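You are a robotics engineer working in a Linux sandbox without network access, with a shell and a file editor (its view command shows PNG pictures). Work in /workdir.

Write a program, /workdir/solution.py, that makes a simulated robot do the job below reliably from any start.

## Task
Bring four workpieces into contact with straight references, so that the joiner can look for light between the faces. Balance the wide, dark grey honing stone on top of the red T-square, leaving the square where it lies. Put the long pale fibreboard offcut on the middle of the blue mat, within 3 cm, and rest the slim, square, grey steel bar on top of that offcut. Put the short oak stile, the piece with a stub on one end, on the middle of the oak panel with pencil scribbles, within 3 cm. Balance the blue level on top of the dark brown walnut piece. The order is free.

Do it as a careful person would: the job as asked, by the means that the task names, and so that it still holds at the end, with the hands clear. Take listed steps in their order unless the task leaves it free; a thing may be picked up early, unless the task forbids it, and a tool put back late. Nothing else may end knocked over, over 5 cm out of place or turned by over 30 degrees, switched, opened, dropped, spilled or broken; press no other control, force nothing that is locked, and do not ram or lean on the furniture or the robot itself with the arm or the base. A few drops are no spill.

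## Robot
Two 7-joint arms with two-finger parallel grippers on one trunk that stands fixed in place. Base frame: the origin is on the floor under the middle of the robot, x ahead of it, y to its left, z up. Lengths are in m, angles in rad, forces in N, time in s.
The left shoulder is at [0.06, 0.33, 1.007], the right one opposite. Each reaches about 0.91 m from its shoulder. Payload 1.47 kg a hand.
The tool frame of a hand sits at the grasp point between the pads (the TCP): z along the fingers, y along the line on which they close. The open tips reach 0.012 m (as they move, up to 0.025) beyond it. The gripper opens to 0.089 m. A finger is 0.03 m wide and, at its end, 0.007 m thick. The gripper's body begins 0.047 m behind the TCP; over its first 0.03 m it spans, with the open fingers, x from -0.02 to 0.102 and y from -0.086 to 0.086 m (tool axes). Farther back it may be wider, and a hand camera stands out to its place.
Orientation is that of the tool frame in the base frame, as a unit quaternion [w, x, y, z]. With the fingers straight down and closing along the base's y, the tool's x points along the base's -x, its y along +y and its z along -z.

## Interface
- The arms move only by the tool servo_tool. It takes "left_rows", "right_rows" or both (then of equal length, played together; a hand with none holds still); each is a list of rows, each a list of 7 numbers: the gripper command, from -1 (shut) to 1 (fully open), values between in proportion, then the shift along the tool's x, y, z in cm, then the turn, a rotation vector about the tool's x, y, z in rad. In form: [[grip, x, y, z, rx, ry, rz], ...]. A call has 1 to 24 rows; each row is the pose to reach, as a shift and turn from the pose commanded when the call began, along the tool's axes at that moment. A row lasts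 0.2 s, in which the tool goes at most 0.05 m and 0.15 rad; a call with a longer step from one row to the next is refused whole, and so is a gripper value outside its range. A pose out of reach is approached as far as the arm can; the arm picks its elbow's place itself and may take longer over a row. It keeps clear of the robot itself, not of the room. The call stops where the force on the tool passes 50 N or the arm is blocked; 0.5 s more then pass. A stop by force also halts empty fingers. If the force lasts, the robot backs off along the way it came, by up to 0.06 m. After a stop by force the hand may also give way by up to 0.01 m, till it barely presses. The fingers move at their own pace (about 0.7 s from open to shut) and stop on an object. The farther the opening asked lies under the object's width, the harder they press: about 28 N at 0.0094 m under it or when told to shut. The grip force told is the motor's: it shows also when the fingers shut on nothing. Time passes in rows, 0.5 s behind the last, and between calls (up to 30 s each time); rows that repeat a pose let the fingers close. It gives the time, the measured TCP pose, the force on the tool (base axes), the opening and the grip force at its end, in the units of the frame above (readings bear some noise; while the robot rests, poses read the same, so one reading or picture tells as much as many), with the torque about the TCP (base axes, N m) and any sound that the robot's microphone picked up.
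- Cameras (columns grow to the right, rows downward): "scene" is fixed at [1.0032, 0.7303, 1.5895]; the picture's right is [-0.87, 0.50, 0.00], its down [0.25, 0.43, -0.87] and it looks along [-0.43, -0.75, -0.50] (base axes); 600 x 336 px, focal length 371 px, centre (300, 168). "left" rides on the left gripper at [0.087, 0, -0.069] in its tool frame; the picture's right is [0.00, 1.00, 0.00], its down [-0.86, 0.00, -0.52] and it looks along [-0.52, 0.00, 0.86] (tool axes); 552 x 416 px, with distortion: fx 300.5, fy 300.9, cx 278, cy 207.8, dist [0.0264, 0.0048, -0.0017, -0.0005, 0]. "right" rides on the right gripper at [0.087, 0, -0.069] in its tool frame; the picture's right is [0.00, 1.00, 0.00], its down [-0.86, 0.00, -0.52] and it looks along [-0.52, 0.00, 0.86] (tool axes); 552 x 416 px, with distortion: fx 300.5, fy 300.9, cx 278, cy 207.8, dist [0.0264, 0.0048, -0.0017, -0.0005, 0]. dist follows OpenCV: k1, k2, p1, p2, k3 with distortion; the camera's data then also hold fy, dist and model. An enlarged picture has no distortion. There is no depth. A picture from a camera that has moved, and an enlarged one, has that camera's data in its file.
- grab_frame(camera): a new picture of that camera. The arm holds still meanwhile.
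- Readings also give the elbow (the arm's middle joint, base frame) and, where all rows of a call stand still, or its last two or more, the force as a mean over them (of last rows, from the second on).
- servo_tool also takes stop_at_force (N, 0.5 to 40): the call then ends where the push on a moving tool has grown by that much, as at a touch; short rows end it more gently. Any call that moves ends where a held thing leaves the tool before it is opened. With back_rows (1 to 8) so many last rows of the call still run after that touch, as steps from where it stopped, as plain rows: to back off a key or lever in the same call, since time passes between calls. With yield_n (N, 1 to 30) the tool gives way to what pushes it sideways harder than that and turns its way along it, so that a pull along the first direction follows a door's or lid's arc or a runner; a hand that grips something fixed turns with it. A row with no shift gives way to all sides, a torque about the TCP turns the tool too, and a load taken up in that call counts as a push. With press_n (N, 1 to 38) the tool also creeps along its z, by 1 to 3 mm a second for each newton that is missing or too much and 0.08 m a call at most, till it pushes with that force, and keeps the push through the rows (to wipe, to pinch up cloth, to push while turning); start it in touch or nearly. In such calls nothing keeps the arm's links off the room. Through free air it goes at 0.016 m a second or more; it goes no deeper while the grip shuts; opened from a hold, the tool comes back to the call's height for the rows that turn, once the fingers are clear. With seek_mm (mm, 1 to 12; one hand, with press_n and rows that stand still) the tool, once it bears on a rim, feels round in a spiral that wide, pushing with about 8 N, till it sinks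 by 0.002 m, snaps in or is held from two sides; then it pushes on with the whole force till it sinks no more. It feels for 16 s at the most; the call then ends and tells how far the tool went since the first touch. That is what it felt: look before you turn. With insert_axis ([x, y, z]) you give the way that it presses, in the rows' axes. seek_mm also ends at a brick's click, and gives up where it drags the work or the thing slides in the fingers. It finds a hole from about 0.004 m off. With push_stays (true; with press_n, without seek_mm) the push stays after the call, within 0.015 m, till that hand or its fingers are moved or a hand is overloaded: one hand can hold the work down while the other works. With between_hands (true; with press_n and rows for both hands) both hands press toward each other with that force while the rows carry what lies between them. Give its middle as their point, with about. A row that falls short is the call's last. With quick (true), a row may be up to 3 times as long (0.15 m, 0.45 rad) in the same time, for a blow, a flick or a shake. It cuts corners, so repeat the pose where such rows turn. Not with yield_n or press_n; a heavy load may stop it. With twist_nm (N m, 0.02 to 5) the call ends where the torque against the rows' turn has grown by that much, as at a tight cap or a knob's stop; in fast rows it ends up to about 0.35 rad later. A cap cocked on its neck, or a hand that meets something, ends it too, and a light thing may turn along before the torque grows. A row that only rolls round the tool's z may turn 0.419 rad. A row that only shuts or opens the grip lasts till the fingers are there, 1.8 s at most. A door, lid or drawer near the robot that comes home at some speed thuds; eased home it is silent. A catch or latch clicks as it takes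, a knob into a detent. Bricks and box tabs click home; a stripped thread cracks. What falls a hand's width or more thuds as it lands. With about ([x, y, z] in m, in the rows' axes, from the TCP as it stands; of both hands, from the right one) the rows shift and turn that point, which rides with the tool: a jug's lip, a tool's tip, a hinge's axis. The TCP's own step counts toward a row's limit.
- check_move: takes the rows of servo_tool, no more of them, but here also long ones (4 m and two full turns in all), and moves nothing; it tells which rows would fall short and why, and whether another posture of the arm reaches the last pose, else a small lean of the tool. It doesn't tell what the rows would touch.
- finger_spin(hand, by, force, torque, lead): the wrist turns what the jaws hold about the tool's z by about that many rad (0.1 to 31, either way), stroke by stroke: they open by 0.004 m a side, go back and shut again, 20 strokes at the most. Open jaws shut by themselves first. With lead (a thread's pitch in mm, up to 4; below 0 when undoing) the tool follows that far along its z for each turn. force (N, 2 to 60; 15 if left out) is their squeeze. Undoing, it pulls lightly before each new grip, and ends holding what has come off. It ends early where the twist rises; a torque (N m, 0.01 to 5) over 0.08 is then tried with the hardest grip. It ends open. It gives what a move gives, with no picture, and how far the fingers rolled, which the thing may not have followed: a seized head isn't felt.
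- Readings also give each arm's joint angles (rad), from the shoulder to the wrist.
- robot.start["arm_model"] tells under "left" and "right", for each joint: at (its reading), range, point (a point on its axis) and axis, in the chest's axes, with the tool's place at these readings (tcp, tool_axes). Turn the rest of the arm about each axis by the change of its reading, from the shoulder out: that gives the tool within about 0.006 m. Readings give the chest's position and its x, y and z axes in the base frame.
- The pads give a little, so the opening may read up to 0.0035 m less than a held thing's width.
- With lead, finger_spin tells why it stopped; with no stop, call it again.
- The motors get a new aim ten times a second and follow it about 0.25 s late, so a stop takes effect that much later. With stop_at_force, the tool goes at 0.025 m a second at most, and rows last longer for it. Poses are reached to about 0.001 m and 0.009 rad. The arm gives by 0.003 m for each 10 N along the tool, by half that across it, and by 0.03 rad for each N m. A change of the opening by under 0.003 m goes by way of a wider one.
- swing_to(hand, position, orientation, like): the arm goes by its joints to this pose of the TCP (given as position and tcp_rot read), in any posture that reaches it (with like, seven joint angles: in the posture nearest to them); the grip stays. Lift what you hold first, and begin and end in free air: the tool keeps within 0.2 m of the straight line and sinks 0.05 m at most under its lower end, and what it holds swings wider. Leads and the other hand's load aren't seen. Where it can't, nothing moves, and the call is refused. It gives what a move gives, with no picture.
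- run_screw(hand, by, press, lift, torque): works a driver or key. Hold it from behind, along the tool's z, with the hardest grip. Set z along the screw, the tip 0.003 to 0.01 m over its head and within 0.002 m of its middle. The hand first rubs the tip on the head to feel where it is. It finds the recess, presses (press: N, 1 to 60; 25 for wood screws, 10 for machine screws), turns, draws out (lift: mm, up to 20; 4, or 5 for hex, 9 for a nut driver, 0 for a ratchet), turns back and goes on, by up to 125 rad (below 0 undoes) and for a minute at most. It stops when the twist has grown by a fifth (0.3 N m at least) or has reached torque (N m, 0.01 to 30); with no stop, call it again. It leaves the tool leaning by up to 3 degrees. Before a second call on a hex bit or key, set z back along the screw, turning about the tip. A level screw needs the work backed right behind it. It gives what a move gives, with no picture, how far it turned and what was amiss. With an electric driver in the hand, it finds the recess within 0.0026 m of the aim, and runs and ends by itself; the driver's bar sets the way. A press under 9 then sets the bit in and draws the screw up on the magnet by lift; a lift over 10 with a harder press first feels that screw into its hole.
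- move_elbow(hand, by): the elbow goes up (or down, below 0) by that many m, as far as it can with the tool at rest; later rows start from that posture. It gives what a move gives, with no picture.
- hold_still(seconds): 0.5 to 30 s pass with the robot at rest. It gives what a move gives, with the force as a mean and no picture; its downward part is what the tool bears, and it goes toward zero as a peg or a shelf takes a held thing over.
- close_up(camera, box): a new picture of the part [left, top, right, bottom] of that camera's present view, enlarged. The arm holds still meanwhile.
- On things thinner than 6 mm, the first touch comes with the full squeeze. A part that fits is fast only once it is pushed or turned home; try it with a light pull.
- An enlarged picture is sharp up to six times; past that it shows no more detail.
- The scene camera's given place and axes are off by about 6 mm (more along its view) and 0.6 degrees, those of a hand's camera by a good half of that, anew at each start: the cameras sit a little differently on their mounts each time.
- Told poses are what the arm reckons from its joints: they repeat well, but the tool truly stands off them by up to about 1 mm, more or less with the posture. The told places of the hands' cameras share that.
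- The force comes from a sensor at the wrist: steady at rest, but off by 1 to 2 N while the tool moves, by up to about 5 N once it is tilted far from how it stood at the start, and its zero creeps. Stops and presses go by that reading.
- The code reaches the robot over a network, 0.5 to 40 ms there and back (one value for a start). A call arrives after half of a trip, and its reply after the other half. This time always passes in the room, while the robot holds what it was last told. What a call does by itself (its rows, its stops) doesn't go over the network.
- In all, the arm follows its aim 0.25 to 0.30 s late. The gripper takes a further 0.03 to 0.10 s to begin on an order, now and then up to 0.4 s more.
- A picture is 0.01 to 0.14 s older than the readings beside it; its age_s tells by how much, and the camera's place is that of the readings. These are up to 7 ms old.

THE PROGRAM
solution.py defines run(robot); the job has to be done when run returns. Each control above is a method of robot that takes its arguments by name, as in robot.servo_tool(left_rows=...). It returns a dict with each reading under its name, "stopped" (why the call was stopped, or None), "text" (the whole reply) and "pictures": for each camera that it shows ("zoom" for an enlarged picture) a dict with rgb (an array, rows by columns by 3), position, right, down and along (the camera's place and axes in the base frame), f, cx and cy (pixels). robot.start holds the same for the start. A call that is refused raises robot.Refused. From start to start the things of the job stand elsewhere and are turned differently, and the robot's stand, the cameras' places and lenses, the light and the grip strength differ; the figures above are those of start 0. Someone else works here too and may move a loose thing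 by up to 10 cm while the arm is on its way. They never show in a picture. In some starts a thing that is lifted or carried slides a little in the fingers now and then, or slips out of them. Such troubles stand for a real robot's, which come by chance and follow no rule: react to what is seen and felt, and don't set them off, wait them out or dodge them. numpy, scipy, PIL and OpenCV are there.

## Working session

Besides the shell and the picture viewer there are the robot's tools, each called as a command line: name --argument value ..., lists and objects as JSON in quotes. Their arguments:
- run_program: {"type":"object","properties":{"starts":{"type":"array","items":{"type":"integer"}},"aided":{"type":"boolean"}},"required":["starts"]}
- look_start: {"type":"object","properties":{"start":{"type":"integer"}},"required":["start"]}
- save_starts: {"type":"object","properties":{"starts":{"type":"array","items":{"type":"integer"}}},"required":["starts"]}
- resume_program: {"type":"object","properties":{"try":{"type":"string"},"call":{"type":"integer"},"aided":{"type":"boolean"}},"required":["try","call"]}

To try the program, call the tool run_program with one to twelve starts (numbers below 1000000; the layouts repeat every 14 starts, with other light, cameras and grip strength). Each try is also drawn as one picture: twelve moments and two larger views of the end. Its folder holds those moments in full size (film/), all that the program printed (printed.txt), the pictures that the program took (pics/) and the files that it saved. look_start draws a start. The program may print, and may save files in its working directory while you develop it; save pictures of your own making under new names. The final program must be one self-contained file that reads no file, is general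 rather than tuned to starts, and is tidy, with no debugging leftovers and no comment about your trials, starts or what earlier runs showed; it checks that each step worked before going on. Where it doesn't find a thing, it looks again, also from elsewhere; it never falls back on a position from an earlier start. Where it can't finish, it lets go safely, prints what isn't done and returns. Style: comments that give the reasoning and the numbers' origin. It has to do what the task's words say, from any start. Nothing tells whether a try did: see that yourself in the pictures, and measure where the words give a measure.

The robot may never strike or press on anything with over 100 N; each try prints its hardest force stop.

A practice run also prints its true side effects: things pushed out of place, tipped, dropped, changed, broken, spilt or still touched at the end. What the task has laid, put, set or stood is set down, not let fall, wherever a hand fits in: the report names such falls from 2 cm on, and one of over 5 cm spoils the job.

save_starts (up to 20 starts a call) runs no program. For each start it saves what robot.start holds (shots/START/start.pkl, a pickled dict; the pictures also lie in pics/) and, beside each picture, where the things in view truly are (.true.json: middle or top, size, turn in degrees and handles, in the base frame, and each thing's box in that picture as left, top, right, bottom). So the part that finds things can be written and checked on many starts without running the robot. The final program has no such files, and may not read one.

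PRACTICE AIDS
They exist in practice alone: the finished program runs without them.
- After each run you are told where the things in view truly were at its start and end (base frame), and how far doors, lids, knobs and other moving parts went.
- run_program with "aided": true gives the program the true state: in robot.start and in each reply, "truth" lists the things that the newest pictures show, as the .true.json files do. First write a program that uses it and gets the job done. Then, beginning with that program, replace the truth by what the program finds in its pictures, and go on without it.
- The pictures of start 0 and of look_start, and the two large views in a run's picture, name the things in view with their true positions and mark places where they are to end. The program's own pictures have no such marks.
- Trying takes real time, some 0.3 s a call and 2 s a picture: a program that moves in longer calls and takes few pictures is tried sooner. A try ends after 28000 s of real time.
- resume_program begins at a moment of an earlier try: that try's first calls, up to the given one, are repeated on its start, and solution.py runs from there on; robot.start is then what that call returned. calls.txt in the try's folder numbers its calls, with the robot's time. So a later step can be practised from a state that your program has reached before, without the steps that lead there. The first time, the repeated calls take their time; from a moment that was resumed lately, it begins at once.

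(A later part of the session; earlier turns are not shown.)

```bash
cd /workdir && cat dev/common.py dev/t_near.py dev/t_far.py dev/mont.py; grep -n "bench_area" -A18 src_aided/b_see.py | head -60; cat shots/5/pics/*scene*.true.json | head -c 4000; ls runs/006_start5 runs/006_start5/pics | head -40
```

```text
import sys,pickle,glob,collections,time,types
sys.path.insert(0,'dev'); from mont import mont
exec(open('src/a_head.py').read()); exec(open('src/b_truth.py').read().split('import builtins')[0]); exec(open('src/c_arm.py').read()); exec(open('src/b_see.py').read())
np.set_printoptions(precision=2)
class FH(Hand):
    def __init__(s,r):
        s.side=r['side']; s.reading={s.side+'_position':r['point'],s.side+'_tcp_rot':np.roll(Rotation.from_matrix(r['axes']).as_quat(),1),s.side+'_grip_width':r['width']}
        s.robot=types.SimpleNamespace(grab_frame=lambda camera:{'pictures':{camera:r['pic']}})
def mkcam(r): return Camera(FH(r))
def mkview(r,cam):
    cam.hand=FH(r); v=View(r['pic'],cam); v.rgb=r['pic']['rgb']; return v
def draw(im,v,t,col):
    for lo,hi in t.boxes():
        c=box_points(lo,hi,1); P=v.project(t.to_base(c))
        for i in range(8):
            for j in range(i):
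                if (c[i]!=c[j]).sum()==1 and np.abs(P[[i,j]]).max()<5000: cv2.line(im,tuple(np.int32(P[i]*16).tolist()),tuple(np.int32(P[j]*16).tolist()),col,1,cv2.LINE_AA,4)
def err(a,b):
    return np.linalg.norm((a.foot-b.foot)[:2])*1000, abs(np.degrees(wrap(a.yaw-b.yaw,2*np.pi if a.name in('stile','square') else np.pi)))
exec(open('dev/common.py').read())
S=collections.defaultdict(list); ims=[]; rng=np.random.default_rng(0); B=dict(JOBS); LAT=[]
for d in sorted(glob.glob(sys.argv[1]+'/log.pkl')):
    log=pickle.load(open(d,'rb')); cam={r['side']:mkcam(r) for r in log[0]}; T={}; phase=0
    seq=iter([l.split()[0] for l in open(d[:-7]+('out.txt' if '005' not in d else 'printed.txt')) if ' lean ' in l]); lat=collections.defaultdict(list)
    for i,rec in enumerate(log):
        [T.update(true_things(r['truth'])) for r in rec]
        if len(rec)==2: phase=0; continue
        if phase==0: name=next(seq)
        phase+=1; r=rec[0]; v=mkview(r,cam[r['side']])
        for n in {1:[name],2:[name],3:[],4:[B[name]],5:[name]}[phase]:
            names=list(SIZES); k=names.index(n)
            above=[T[name]] if n!=name else []
            t=T[n]; se=Search(v,t,[T[m] for m in names[:k]] if k>3 else [],above); p=.002 if phase==2 else .015
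            s=se.near(np.r_[t.foot[:2],t.yaw]+rng.uniform(-1,1,3)*[p,p,2*p],.004 if phase==2 else .01)
            e=err(s.thing,t); l=(s.thing.foot-t.foot)@r['axes'][:,1]*1000; alt=-1
            if phase==4:
                o=[x for x in se.within(np.linalg.norm(GRID-t.foot,axis=-1)<.13) if err(x.thing,t)[0]>20]; alt=o[0].score-s.score if o else -1
            S[phase,n].append([*e,abs(l),alt,s.score,s.colour,s.edge,s.seen])
            if phase==2: LAT.append(l)
            if e[0]>12 and n not in('square',) or e[1]>3 or s.colour<.6 or s.edge<.45:
                print(d[5:16],i,phase,n,np.array(S[phase,n][-1])); im=v.rgb[...,::-1].copy(); im[v.clear==0]//=2; draw(im,v,t,(0,255,0)); draw(im,v,s.thing,(0,0,255)); ims.append(im)
print('lateral',np.mean(LAT),np.std(LAT),np.abs(LAT).max())
for k,v in sorted(S.items()): print(k,'max err',np.max(v,0)[:4],'min',np.min(v,0)[4:])
if ims: mont(ims[:12],'dev/m.png',4,400)
exec(open('dev/common.py').read())
S=collections.defaultdict(list); ims=[]
idx=eval(sys.argv[2])
for d in sorted(glob.glob(sys.argv[1]+'/log.pkl')):
    log=pickle.load(open(d,'rb')); V=[mkview(r) for r in log[0]]; tone=[v.tone for v in V]; area=bench_area(V); ims.append(cv2.cvtColor(area*255,8))
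    for i in idx:
        V=[mkview(r,t) for r,t in zip(log[i],tone)]
        T={}; [T.update(true_things(r['truth'])) for rec in log[:i%len(log)+1] for r in rec]
        names=list(SIZES)
        for k,n in enumerate(names):
            t0=time.time(); H=relief([T[m] for m in names[:k]] if k>3 else [])
            above=[T[m] for m in names[k+1:]] if i else []
            ss=sorted([s for v in V for s in Search(v,T[n],H,above).anywhere(area)],key=lambda s:-s.score)
            if not ss: print(d,i,n,'none'); continue
            s=ss[0]; e=err(s.thing,T[n]); f=[x for x in ss if err(x.thing,T[n])[0]>60] 
            f=f[0] if f else Sighting(None,0,0,0,0)
            S[n,i].append([*e,s.score,s.colour,s.edge,s.seen,f.score,f.edge,time.time()-t0])
            if e[0]>16 or e[1]>6: print(d,i,n,np.array(S[n,i][-1]))
for k,v in S.items(): print(k,'min',np.min(v,0),'max',np.max(v,0))
mont(ims,'dev/m.png',4,300)
import sys,cv2,numpy as np
def mont(ims,out,cols=3,w=552,h=None):
    h=h or max(int(i.shape[0]*w/i.shape[1]) for i in ims)
    t=[]
    for i in ims:
        s=min(w/i.shape[1],h/i.shape[0]); j=cv2.resize(i,None,fx=s,fy=s,interpolation=cv2.INTER_AREA if s<1 else cv2.INTER_CUBIC)[:h,:w]
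        c=np.zeros((h,w,3),np.uint8); c[:j.shape[0],:j.shape[1]]=j; t.append(c)
    while len(t)%cols: t.append(np.zeros((h,w,3),np.uint8))
    cv2.imwrite(out,np.vstack([np.hstack(t[i:i+cols]) for i in range(0,len(t),cols)]))
if __name__=='__main__':
    mont([cv2.imread(f) for f in sys.argv[3:]],'dev/m.png',int(sys.argv[1]),int(sys.argv[2]))
217:def bench_area(views):
218-    cells = np.stack(np.indices(CELLS), -1)
219-    points = np.dstack([CORNER + CELL * cells, np.full(CELLS, BENCH_Z)])
220-    bare = np.any([view.sample(view.likeness("bench") * view.open, view.project(points)) > 0.5 for view in views], 0)
221-    bare = cv2.morphologyEx(np.uint8(bare), cv2.MORPH_OPEN, np.ones((9, 9)))
222-    area = np.zeros(CELLS, np.uint8)
223-    cv2.fillConvexPoly(area, cv2.convexHull(cv2.findNonZero(bare)), 1)
224-    return area
225-
{"time_s": 0.0, "things": [{"name": "honing stone", "centre": [0.552, 0.119, 1.05], "size": [0.045, 0.13, 0.02], "yaw": -1.0, "tilt": 0, "foot_top_z": [1.04, 1.06], "box": [250, 150, 279, 176]}, {"name": "long t-square", "centre": [0.745, -0.04, 1.044], "size": [0.504, 0.01, 0.17], "yaw": -90.0, "tilt": 90, "foot_top_z": [1.037, 1.05], "box": [293, 154, 362, 273]}, {"name": "fibreboard offcut", "centre": [0.598, 0.468, 1.055], "size": [0.2, 0.07, 0.03], "yaw": -90.0, "tilt": 0, "foot_top_z": [1.04, 1.07], "box": [291, 110, 321, 137]}, {"name": "top side of the mat", "top": [0.79, 0.4, 1.044], "size": [0.32, 0.2], "yaw": -90.0}, {"name": "steel parallel block", "centre": [0.615, -0.02, 1.051], "size": [0.024, 0.022, 0.15], "yaw": -90.0, "tilt": 90, "foot_top_z": [1.04, 1.062], "box": [243, 178, 300, 196]}, {"name": "tenoned oak stile", "centre": [0.573, -0.12, 1.055], "size": [0.04, 0.03, 0.115], "yaw": -90.0, "tilt": 90, "foot_top_z": [1.04, 1.07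], "box": [216, 191, 265, 215]}, {"name": "pencilled oak panel", "centre": [0.986, -0.098, 1.05], "size": [0.26, 0.14, 0.02], "yaw": -45.0, "tilt": 0, "foot_top_z": [1.04, 1.06], "box": [357, 188, 490, 274]}, {"name": "pocket level", "centre": [0.63, -0.22, 1.051], "size": [0.028, 0.022, 0.2], "yaw": -90.0, "tilt": 90, "foot_top_z": [1.04, 1.062], "box": [204, 219, 295, 247]}, {"name": "walnut sample block", "centre": [0.702, -0.356, 1.052], "size": [0.08, 0.16, 0.024], "yaw": -96.0, "tilt": 0, "foot_top_z": [1.04, 1.064], "box": [209, 254, 308, 316]}]}runs/006_start5:
calls.txt
film
film.png
log.pkl
out.txt
pics
printed.txt
solution.py

runs/006_start5/pics:
000_left.json
000_left.png
000_right.json
000_right.png
000_scene.json
000_scene.png
009_left.json
009_left.png
010_right.json
010_right.png
013_right.json
013_right.png
016_right.json
016_right.png
020_right.json
020_right.png
023_right.json
023_right.png
030_right.json
030_right.png
035_left.json
035_left.png
036_right.json
036_right.png
039_right.json
039_right.png
042_right.json
042_right.png
046_right.json
```

View /workdir/start0/pics/000_scene.png

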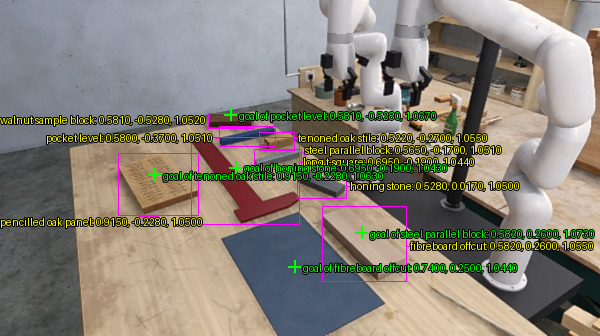

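```bash
cd /workdir && python3 dev/mont.py 3 552 runs/006_start5/pics/009_left.png runs/006_start5/pics/010_right.png runs/006_start5/pics/013_right.png runs/006_start5/pics/016_right.png runs/006_start5/pics/023_right.png runs/006_start5/pics/030_right.png runs/006_start5/pics/036_right.png $(ls runs/006_start5/pics/*.png | tail -2); cat runs/006_start5/out.txt; cat src_aided/c_arm.py | tail -50
```

```text
stile right lean 60 back 0.030 open 0.072 pick 0 place 14 cost 9.99 [-0.0485 -0.0122  0.02  ]
   closed 0.0399 27.8 [-0.1 -0.4 -2.2] [-0.0001  0.0004 -0.0003]
   lifted 0.0399 [ 0.5 -0.5 -3. ] [ 0.03 -0.24  0.05]
   arrived 0.0399 [-0.4 -0.4 -2.7] [ 0.07 -0.25  0.04]
   down True [-0.0004 -0.0001  0.0053] [ 0.3 -0.3 -1.3] [-2.641 -0.972  2.609  0.836  0.764  0.386 -0.372] stopped in row 9 (right hand): the force on the tool changed by as much as was asked; the commanded pose now lies on the row's line, as far along as the tool got
level right lean 20 back 0.000 open 0.060 pick 0 place -6 cost 0.15 [0.    0.    0.024]
   closed 0.0281 27.7 [ 0.1  0.5 -0.7] [0.0004 0.     0.0004]
   lifted 0.0148 [-0.1  0.  -1.2] [ 0.   -0.09 -0.01]
SETBACK the right hand was stopped: stopped in row 3 (right hand): the held thing left the tool; the commanded pose is now the measured one
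level right lean 20 back 0.000 open 0.060 pick 10 place -6 cost 0.18 [0.    0.    0.024]
   closed 0.0281 27.8 [-0.8  0.2 -0.9] [-0.0002  0.0005 -0.0007]
   lifted 0.0281 [-0.5 -0.5 -1.7] [ 0.06 -0.11  0.03]
   arrived 0.0281 [ 0.  -0.4 -1.8] [ 0.05 -0.07  0.03]
   down True [-0.0003  0.     -0.0006] [-0.3 -0.4 -0.1] [-0.044  0.302  0.014  1.403 -0.035  1.091  0.087] stopped in row 10 (right hand): the force on the tool changed by as much as was asked; the commanded pose now lies on the row's line, as far along as the tool got
stone right lean 40 back 0.000 open 0.077 pick 89 place 30 cost 1.16 [0.    0.    0.005]
   closed 0.0452 27.9 [-1.4  1.3  1. ] [ 0.0005 -0.001  -0.0006]
   lifted 0.0452 [-1.4  0.4 -3.7] [-0.03 -0.18 -0.15]
   arrived 0.0448 [-1.  -0.3 -4.8] [ 0.08 -0.21 -0.04]
   down True [0.0007 0.     0.001 ] [-0.3 -0.6 -1.8] [ 0.623  0.599 -0.435  1.236  0.555  0.709 -0.485] stopped in row 9 (right hand): the force on the tool changed by as much as was asked; the commanded pose now lies on the row's line, as far along as the tool got
offcut left lean 30 back 0.000 open 0.089 pick 90 place 15 cost 1.21 [0.    0.    0.004]
   closed 0.0699 27.8 [-1.7  0.   0.9] [-0.0005  0.0002  0.0002]
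   lifted 0.0699 [ 0.   0.2 -4. ] [-0.03  0.    0.  ]
   arrived 0.0699 [ 0.2 -0.3 -4.2] [0.04 0.03 0.03]
   down True [0.     0.0005 0.0007] [-0.6 -0.1 -2.2] [-0.541  0.646  0.749  1.182 -0.663  0.988  0.489] stopped in row 9 (left hand): the force on the tool changed by as much as was asked; the commanded pose now lies on the row's line, as far along as the tool got
bar left lean 40 back 0.000 open 0.056 pick 0 place 15 cost 0.60 [0.   0.   0.03]
   closed 0.0239 27.7 [ 0.4 -0.9  0.5] [0.0003 0.0001 0.0007]
   lifted 0.0239 [ 0.2  0.1 -5.9] [-0.01  0.01 -0.01]
   arrived 0.0239 [-0.5  0.3 -6.1] [-0.01 -0.06 -0.05]
   down True [-0.0001 -0.0001  0.0053] [-0.4  0.  -1. ] [-0.737  0.609  0.979  1.325 -0.899  0.857  0.644] stopped in row 6 (left hand): the force on the tool changed by as much as was asked; the commanded pose now lies on the row's line, as far along as the tool got
        start = self.pose
        turn = np.hypot(goal.heading - start.heading, goal.lean - start.lean)
        count = int(max(np.linalg.norm(goal.point - start.point) / step, turn / 0.12)) + 1
        poses = [start.toward(goal, (i + 1) / count) for i in range(count)]
        for first in range(0, count, 24):
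            stopped = self.play(self.rows(poses[first:first + 24]), **options)
            if stopped:
                return stopped
        return None

    def move(self, goal, step=0.035):
        for _ in range(2):
            stopped = self.travel(goal, step)
            if stopped:
                raise Setback(f"the {self.side} hand was stopped: {stopped}")
            if np.linalg.norm(self.pose.point - goal.point) < 0.006:
                return
        raise Setback(f"the {self.side} hand fell short")

    def feel(self, goal, force, step):
        return bool(self.travel(goal, step, stop_at_force=force))

    def set_opening(self, opening):
        self.opening = min(opening, FULL_OPENING)
        self.play([[2 * self.opening / FULL_OPENING - 1, 0, 0, 0, 0, 0, 0]] * 2)

    def can_follow(self, poses):
        reply = self.robot.check_move(**{f"{self.side}_rows": self.rows(poses)})
        return f"{self.side} hand would fall short" not in reply

    def unfold(self):
        outward = np.sign(self.shoulder[1])
        start = self.pose
        self.move(replace(start, point=self.shoulder + [0.27, 0.0, 0.33]))
        self.play([[1, 0, 0, 0, 0, 0, -outward * np.pi * (i + 1) / 9] for i in range(9)])
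        self.withdraw()

    def withdraw(self):
        self.move(self.lookout)
        if np.abs(self.read("joint angles") - LOOKOUT_JOINTS).max() > 0.35:
            turn = np.roll(Rotation.from_matrix(self.lookout.axes).as_quat(), 1)
            try:
                self.reading = self.robot.swing_to(hand=self.side, position=self.lookout.point.tolist(),
                                                   orientation=turn.tolist(), like=LOOKOUT_JOINTS)
            except self.robot.Refused:
                pass


LOOKOUT_JOINTS = [0.0, -0.939, 0.0, 1.797, 0.0, 1.306, 0.0]
```

View /workdir/dev/m.png

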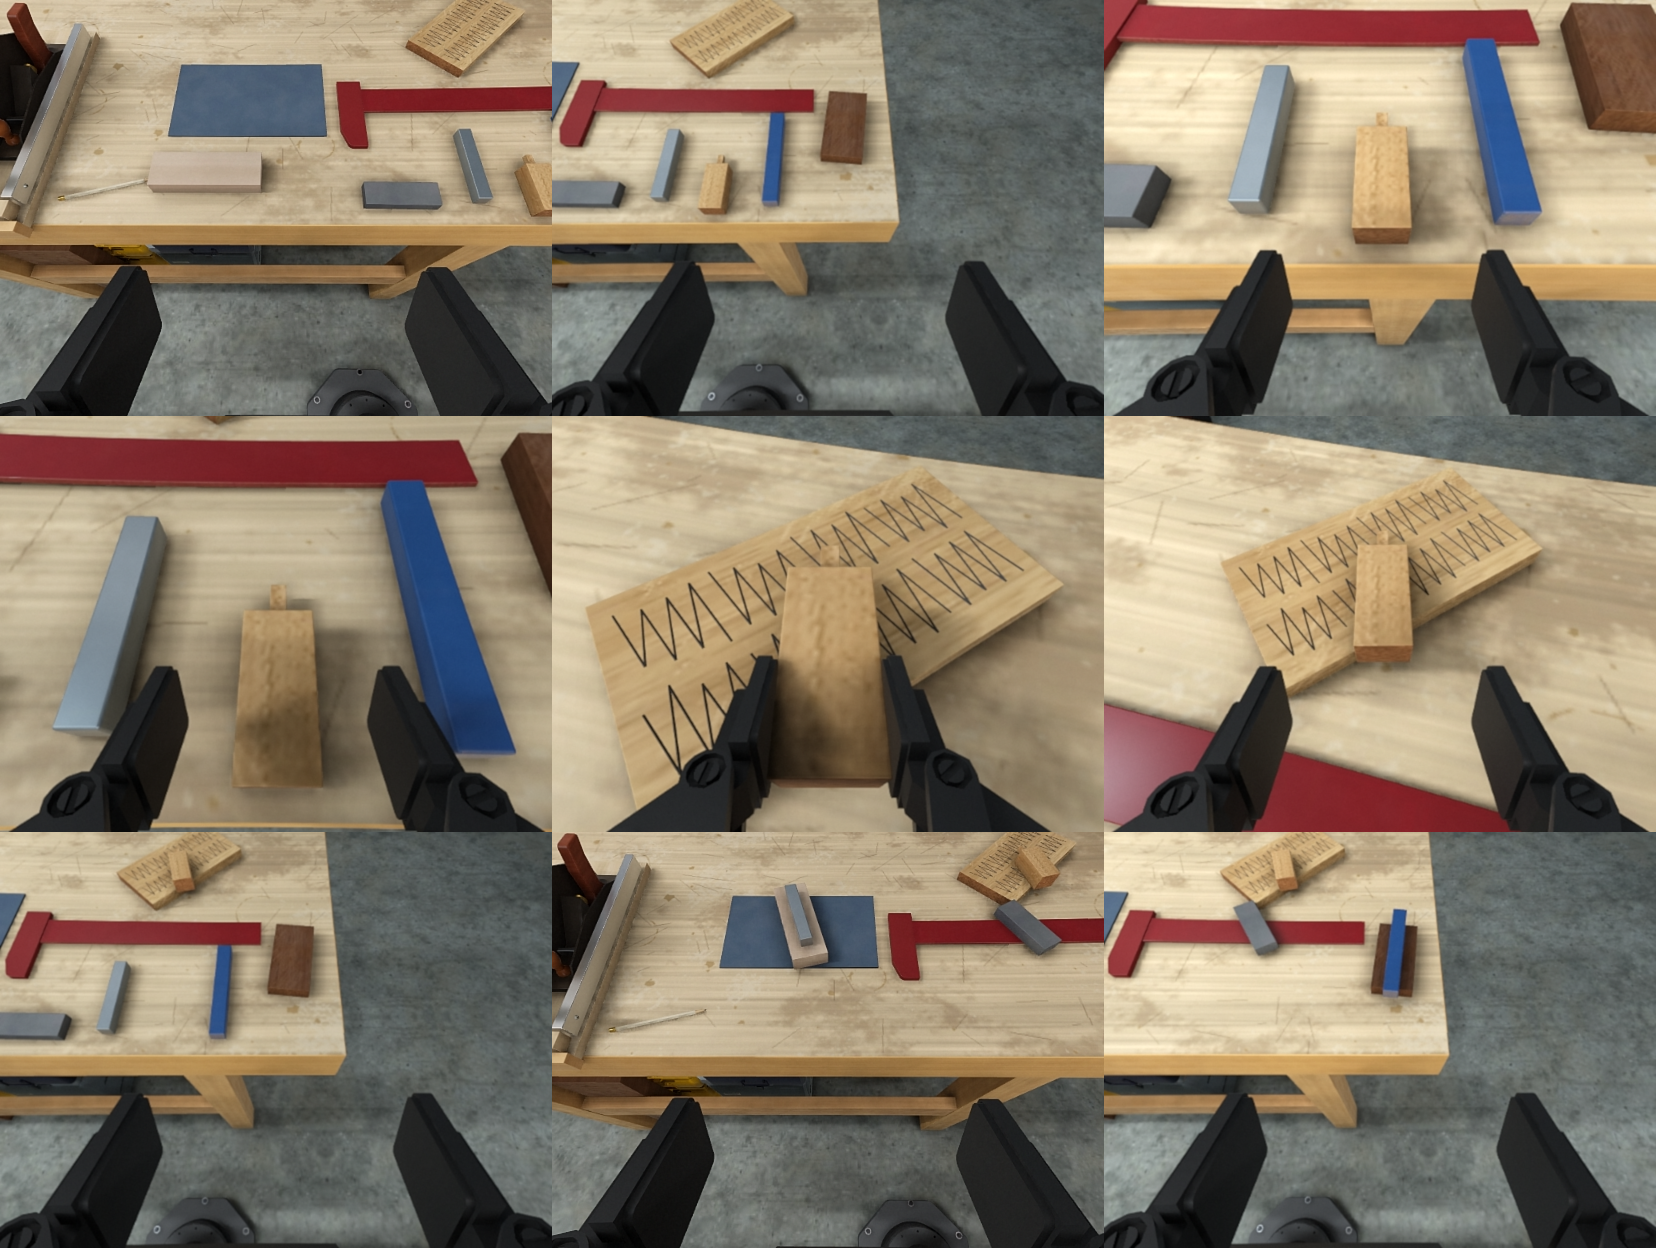

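```bash
cd /workdir && grep -n "check_move" -B2 -A4 runs/00[234]*/solution.py | head -60; grep -h -i "fall short\|would" runs/00[234]*/printed.txt | cut -c1-500 | head -8; head -40 runs/006_start5/calls.txt | cut -c1-200
```

```text
runs/002_start0/solution.py-17-    def row(p2,R2): return [1]+[float(v) for v in np.r_[R.T@(np.array(p2)-p)*100,Rot.from_matrix(R.T@R2).as_rotvec()]]
runs/002_start0/solution.py-18-    for tilt,xs in ((0,(0.66,0.68,0.69,0.70,0.71,0.72)),(30,(0.80,0.82,0.83,0.84,0.85,0.86)),(60,(0.9,0.92,0.93,0.94,0.95,0.96))):
runs/002_start0/solution.py:19:        c=robot.check_move(right_rows=[row([x,-.33,1.075],tool(0,np.radians(tilt))) for x in (0.49,)+xs])
runs/002_start0/solution.py-20-        print(tilt,{k:v for k,v in c.items() if k!='pictures'})
runs/002_start0/solution.py-21-    r=robot.servo_tool(right_rows=[[0,0,0,0,0,0,0]]); print(list(r),list(r['pictures']),r['text'])
--
runs/003_start1/solution.py-44-    h=H['right']
runs/003_start1/solution.py-45-    for tilt,xs in ((0,(0.66,0.68,0.69,0.70,0.71,0.72)),(30,(0.80,0.82,0.83,0.84,0.85,0.86)),(60,(0.9,0.92,0.93,0.94,0.95,0.96))):
runs/003_start1/solution.py:46:        c=robot.check_move(right_rows=[h.row([x,-.33,1.075],tool(0,np.radians(tilt))) for x in (0.49,)+xs])
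runs/003_start1/solution.py-47-        print(tilt,c['text'])
runs/003_start1/solution.py-48-    for p,y,t in (([.49,-.27,1.2],0,60),([.49,-.27,1.13],0,60),([.7,-.27,1.15],0,60),([.9,-.22,1.15],7,60),([.92,-.22,1.12],7,60),([.7,-.27,1.2],0,30),([.56,0.0,1.15],90,15),([.56,0.0,1.15],-30,15),([.56,-.2,1.15],-90,15),([.69,-.2,1.15],-90,0)):
runs/003_start1/solution.py-49-        h.go(p,tool(D(y),D(t))); print(p,y,t,h.p-p,h.q,h.r['right_elbow'],h.r['right_ft_force'],h.r['t'])
runs/003_start1/solution.py-50-        robot.grab_frame(camera='scene')
0 {'stopped': None, 'text': 'right hand would fall short: row 2, 3, 4, 5, 6, 7 (row 2: joint 1, 6, 7 at its end (1 is at the shoulder); short by 0.127 m and 0.0 rad; no clear posture reaches the last pose from here; it does with the tool turned by [0.0, -0.262, 0.0] rad about the base axes)', 'right hand would fall short': 'row 2, 3, 4, 5, 6, 7 (row 2: joint 1, 6, 7 at its end (1 is at the shoulder); short by 0.127 m and 0.0 rad; no clear posture reaches the last pose from here; it does with the
30 {'stopped': None, 'text': 'right hand would fall short: row 2, 3, 4, 5, 6, 7 (row 2: the arm is stretched; short by 0.113 m and 0.0 rad; no clear posture reaches the last pose from here; it does with the tool turned by [0.0, -0.262, 0.0] rad about the base axes)', 'right hand would fall short': 'row 2, 3, 4, 5, 6, 7 (row 2: the arm is stretched; short by 0.113 m and 0.0 rad; no clear posture reaches the last pose from here; it does with the tool turned by [0.0, -0.262, 0.0] rad about the base
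60 {'stopped': None, 'text': 'right hand would fall short: row 7 (row 7: the arm is stretched; short by 0.011 m and 0.0 rad; no clear posture reaches the last pose from here)', 'right hand would fall short': 'row 7 (row 7: the arm is stretched; short by 0.011 m and 0.0 rad; no clear posture reaches the last pose from here)', 'truth': [{'name': 'honing stone', 'centre': [0.528, 0.017, 1.05], 'size': [0.045, 0.13, 0.02], 'yaw': -158.0, 'tilt': 0, 'foot_top_z': [1.04, 1.06]}, {'name': 'long t-squar
0 right hand would fall short: row 6, 7 (row 6: the arm is stretched; short by 0.006 m and 0.0 rad; no clear posture reaches the last pose from here; it does with the tool turned by [0.0, -0.262, 0.0] rad about the base axes)
30 right hand would fall short: row 7 (row 7: the arm is stretched; short by 0.009 m and 0.0 rad; no clear posture reaches the last pose from here; it does with the tool turned by [0.0, -0.262, 0.0] rad about the base axes)
60 right hand would fall short: row 7 (row 7: the arm is stretched; short by 0.012 m and 0.0 rad; no clear posture reaches the last pose from here)
1 1.8 s servo_tool
2 4.2 s servo_tool
3 6.6 s servo_tool
4 8.8 s servo_tool
5 11.2 s servo_tool
6 13.5 s servo_tool
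7 13.6 s grab_frame
8 13.6 s grab_frame
9 15.3 s check_move
10 18.2 s servo_tool
11 18.2 s grab_frame
12 19.4 s servo_tool
13 19.4 s grab_frame
14 21.8 s servo_tool
15 23.2 s servo_tool
16 24.4 s servo_tool
17 24.4 s grab_frame
18 28.2 s servo_tool
19 28.2 s grab_frame
20 29.4 s servo_tool
21 31.9 s servo_tool
22 33.0 s servo_tool
23 34.4 s servo_tool
24 35.8 s servo_tool
25 35.8 s grab_frame
26 40.0 s servo_tool
27 45.5 s swing_to
28 45.6 s grab_frame
29 45.6 s grab_frame
30 45.7 s check_move
31 49.5 s servo_tool
32 49.5 s grab_frame
33 51.5 s servo_tool
34 51.6 s grab_frame
35 53.6 s servo_tool
36 55.0 s servo_tool
37 56.2 s servo_tool
38 56.2 s grab_frame
39 57.2 s servo_tool
40 58.8 s servo_tool
```

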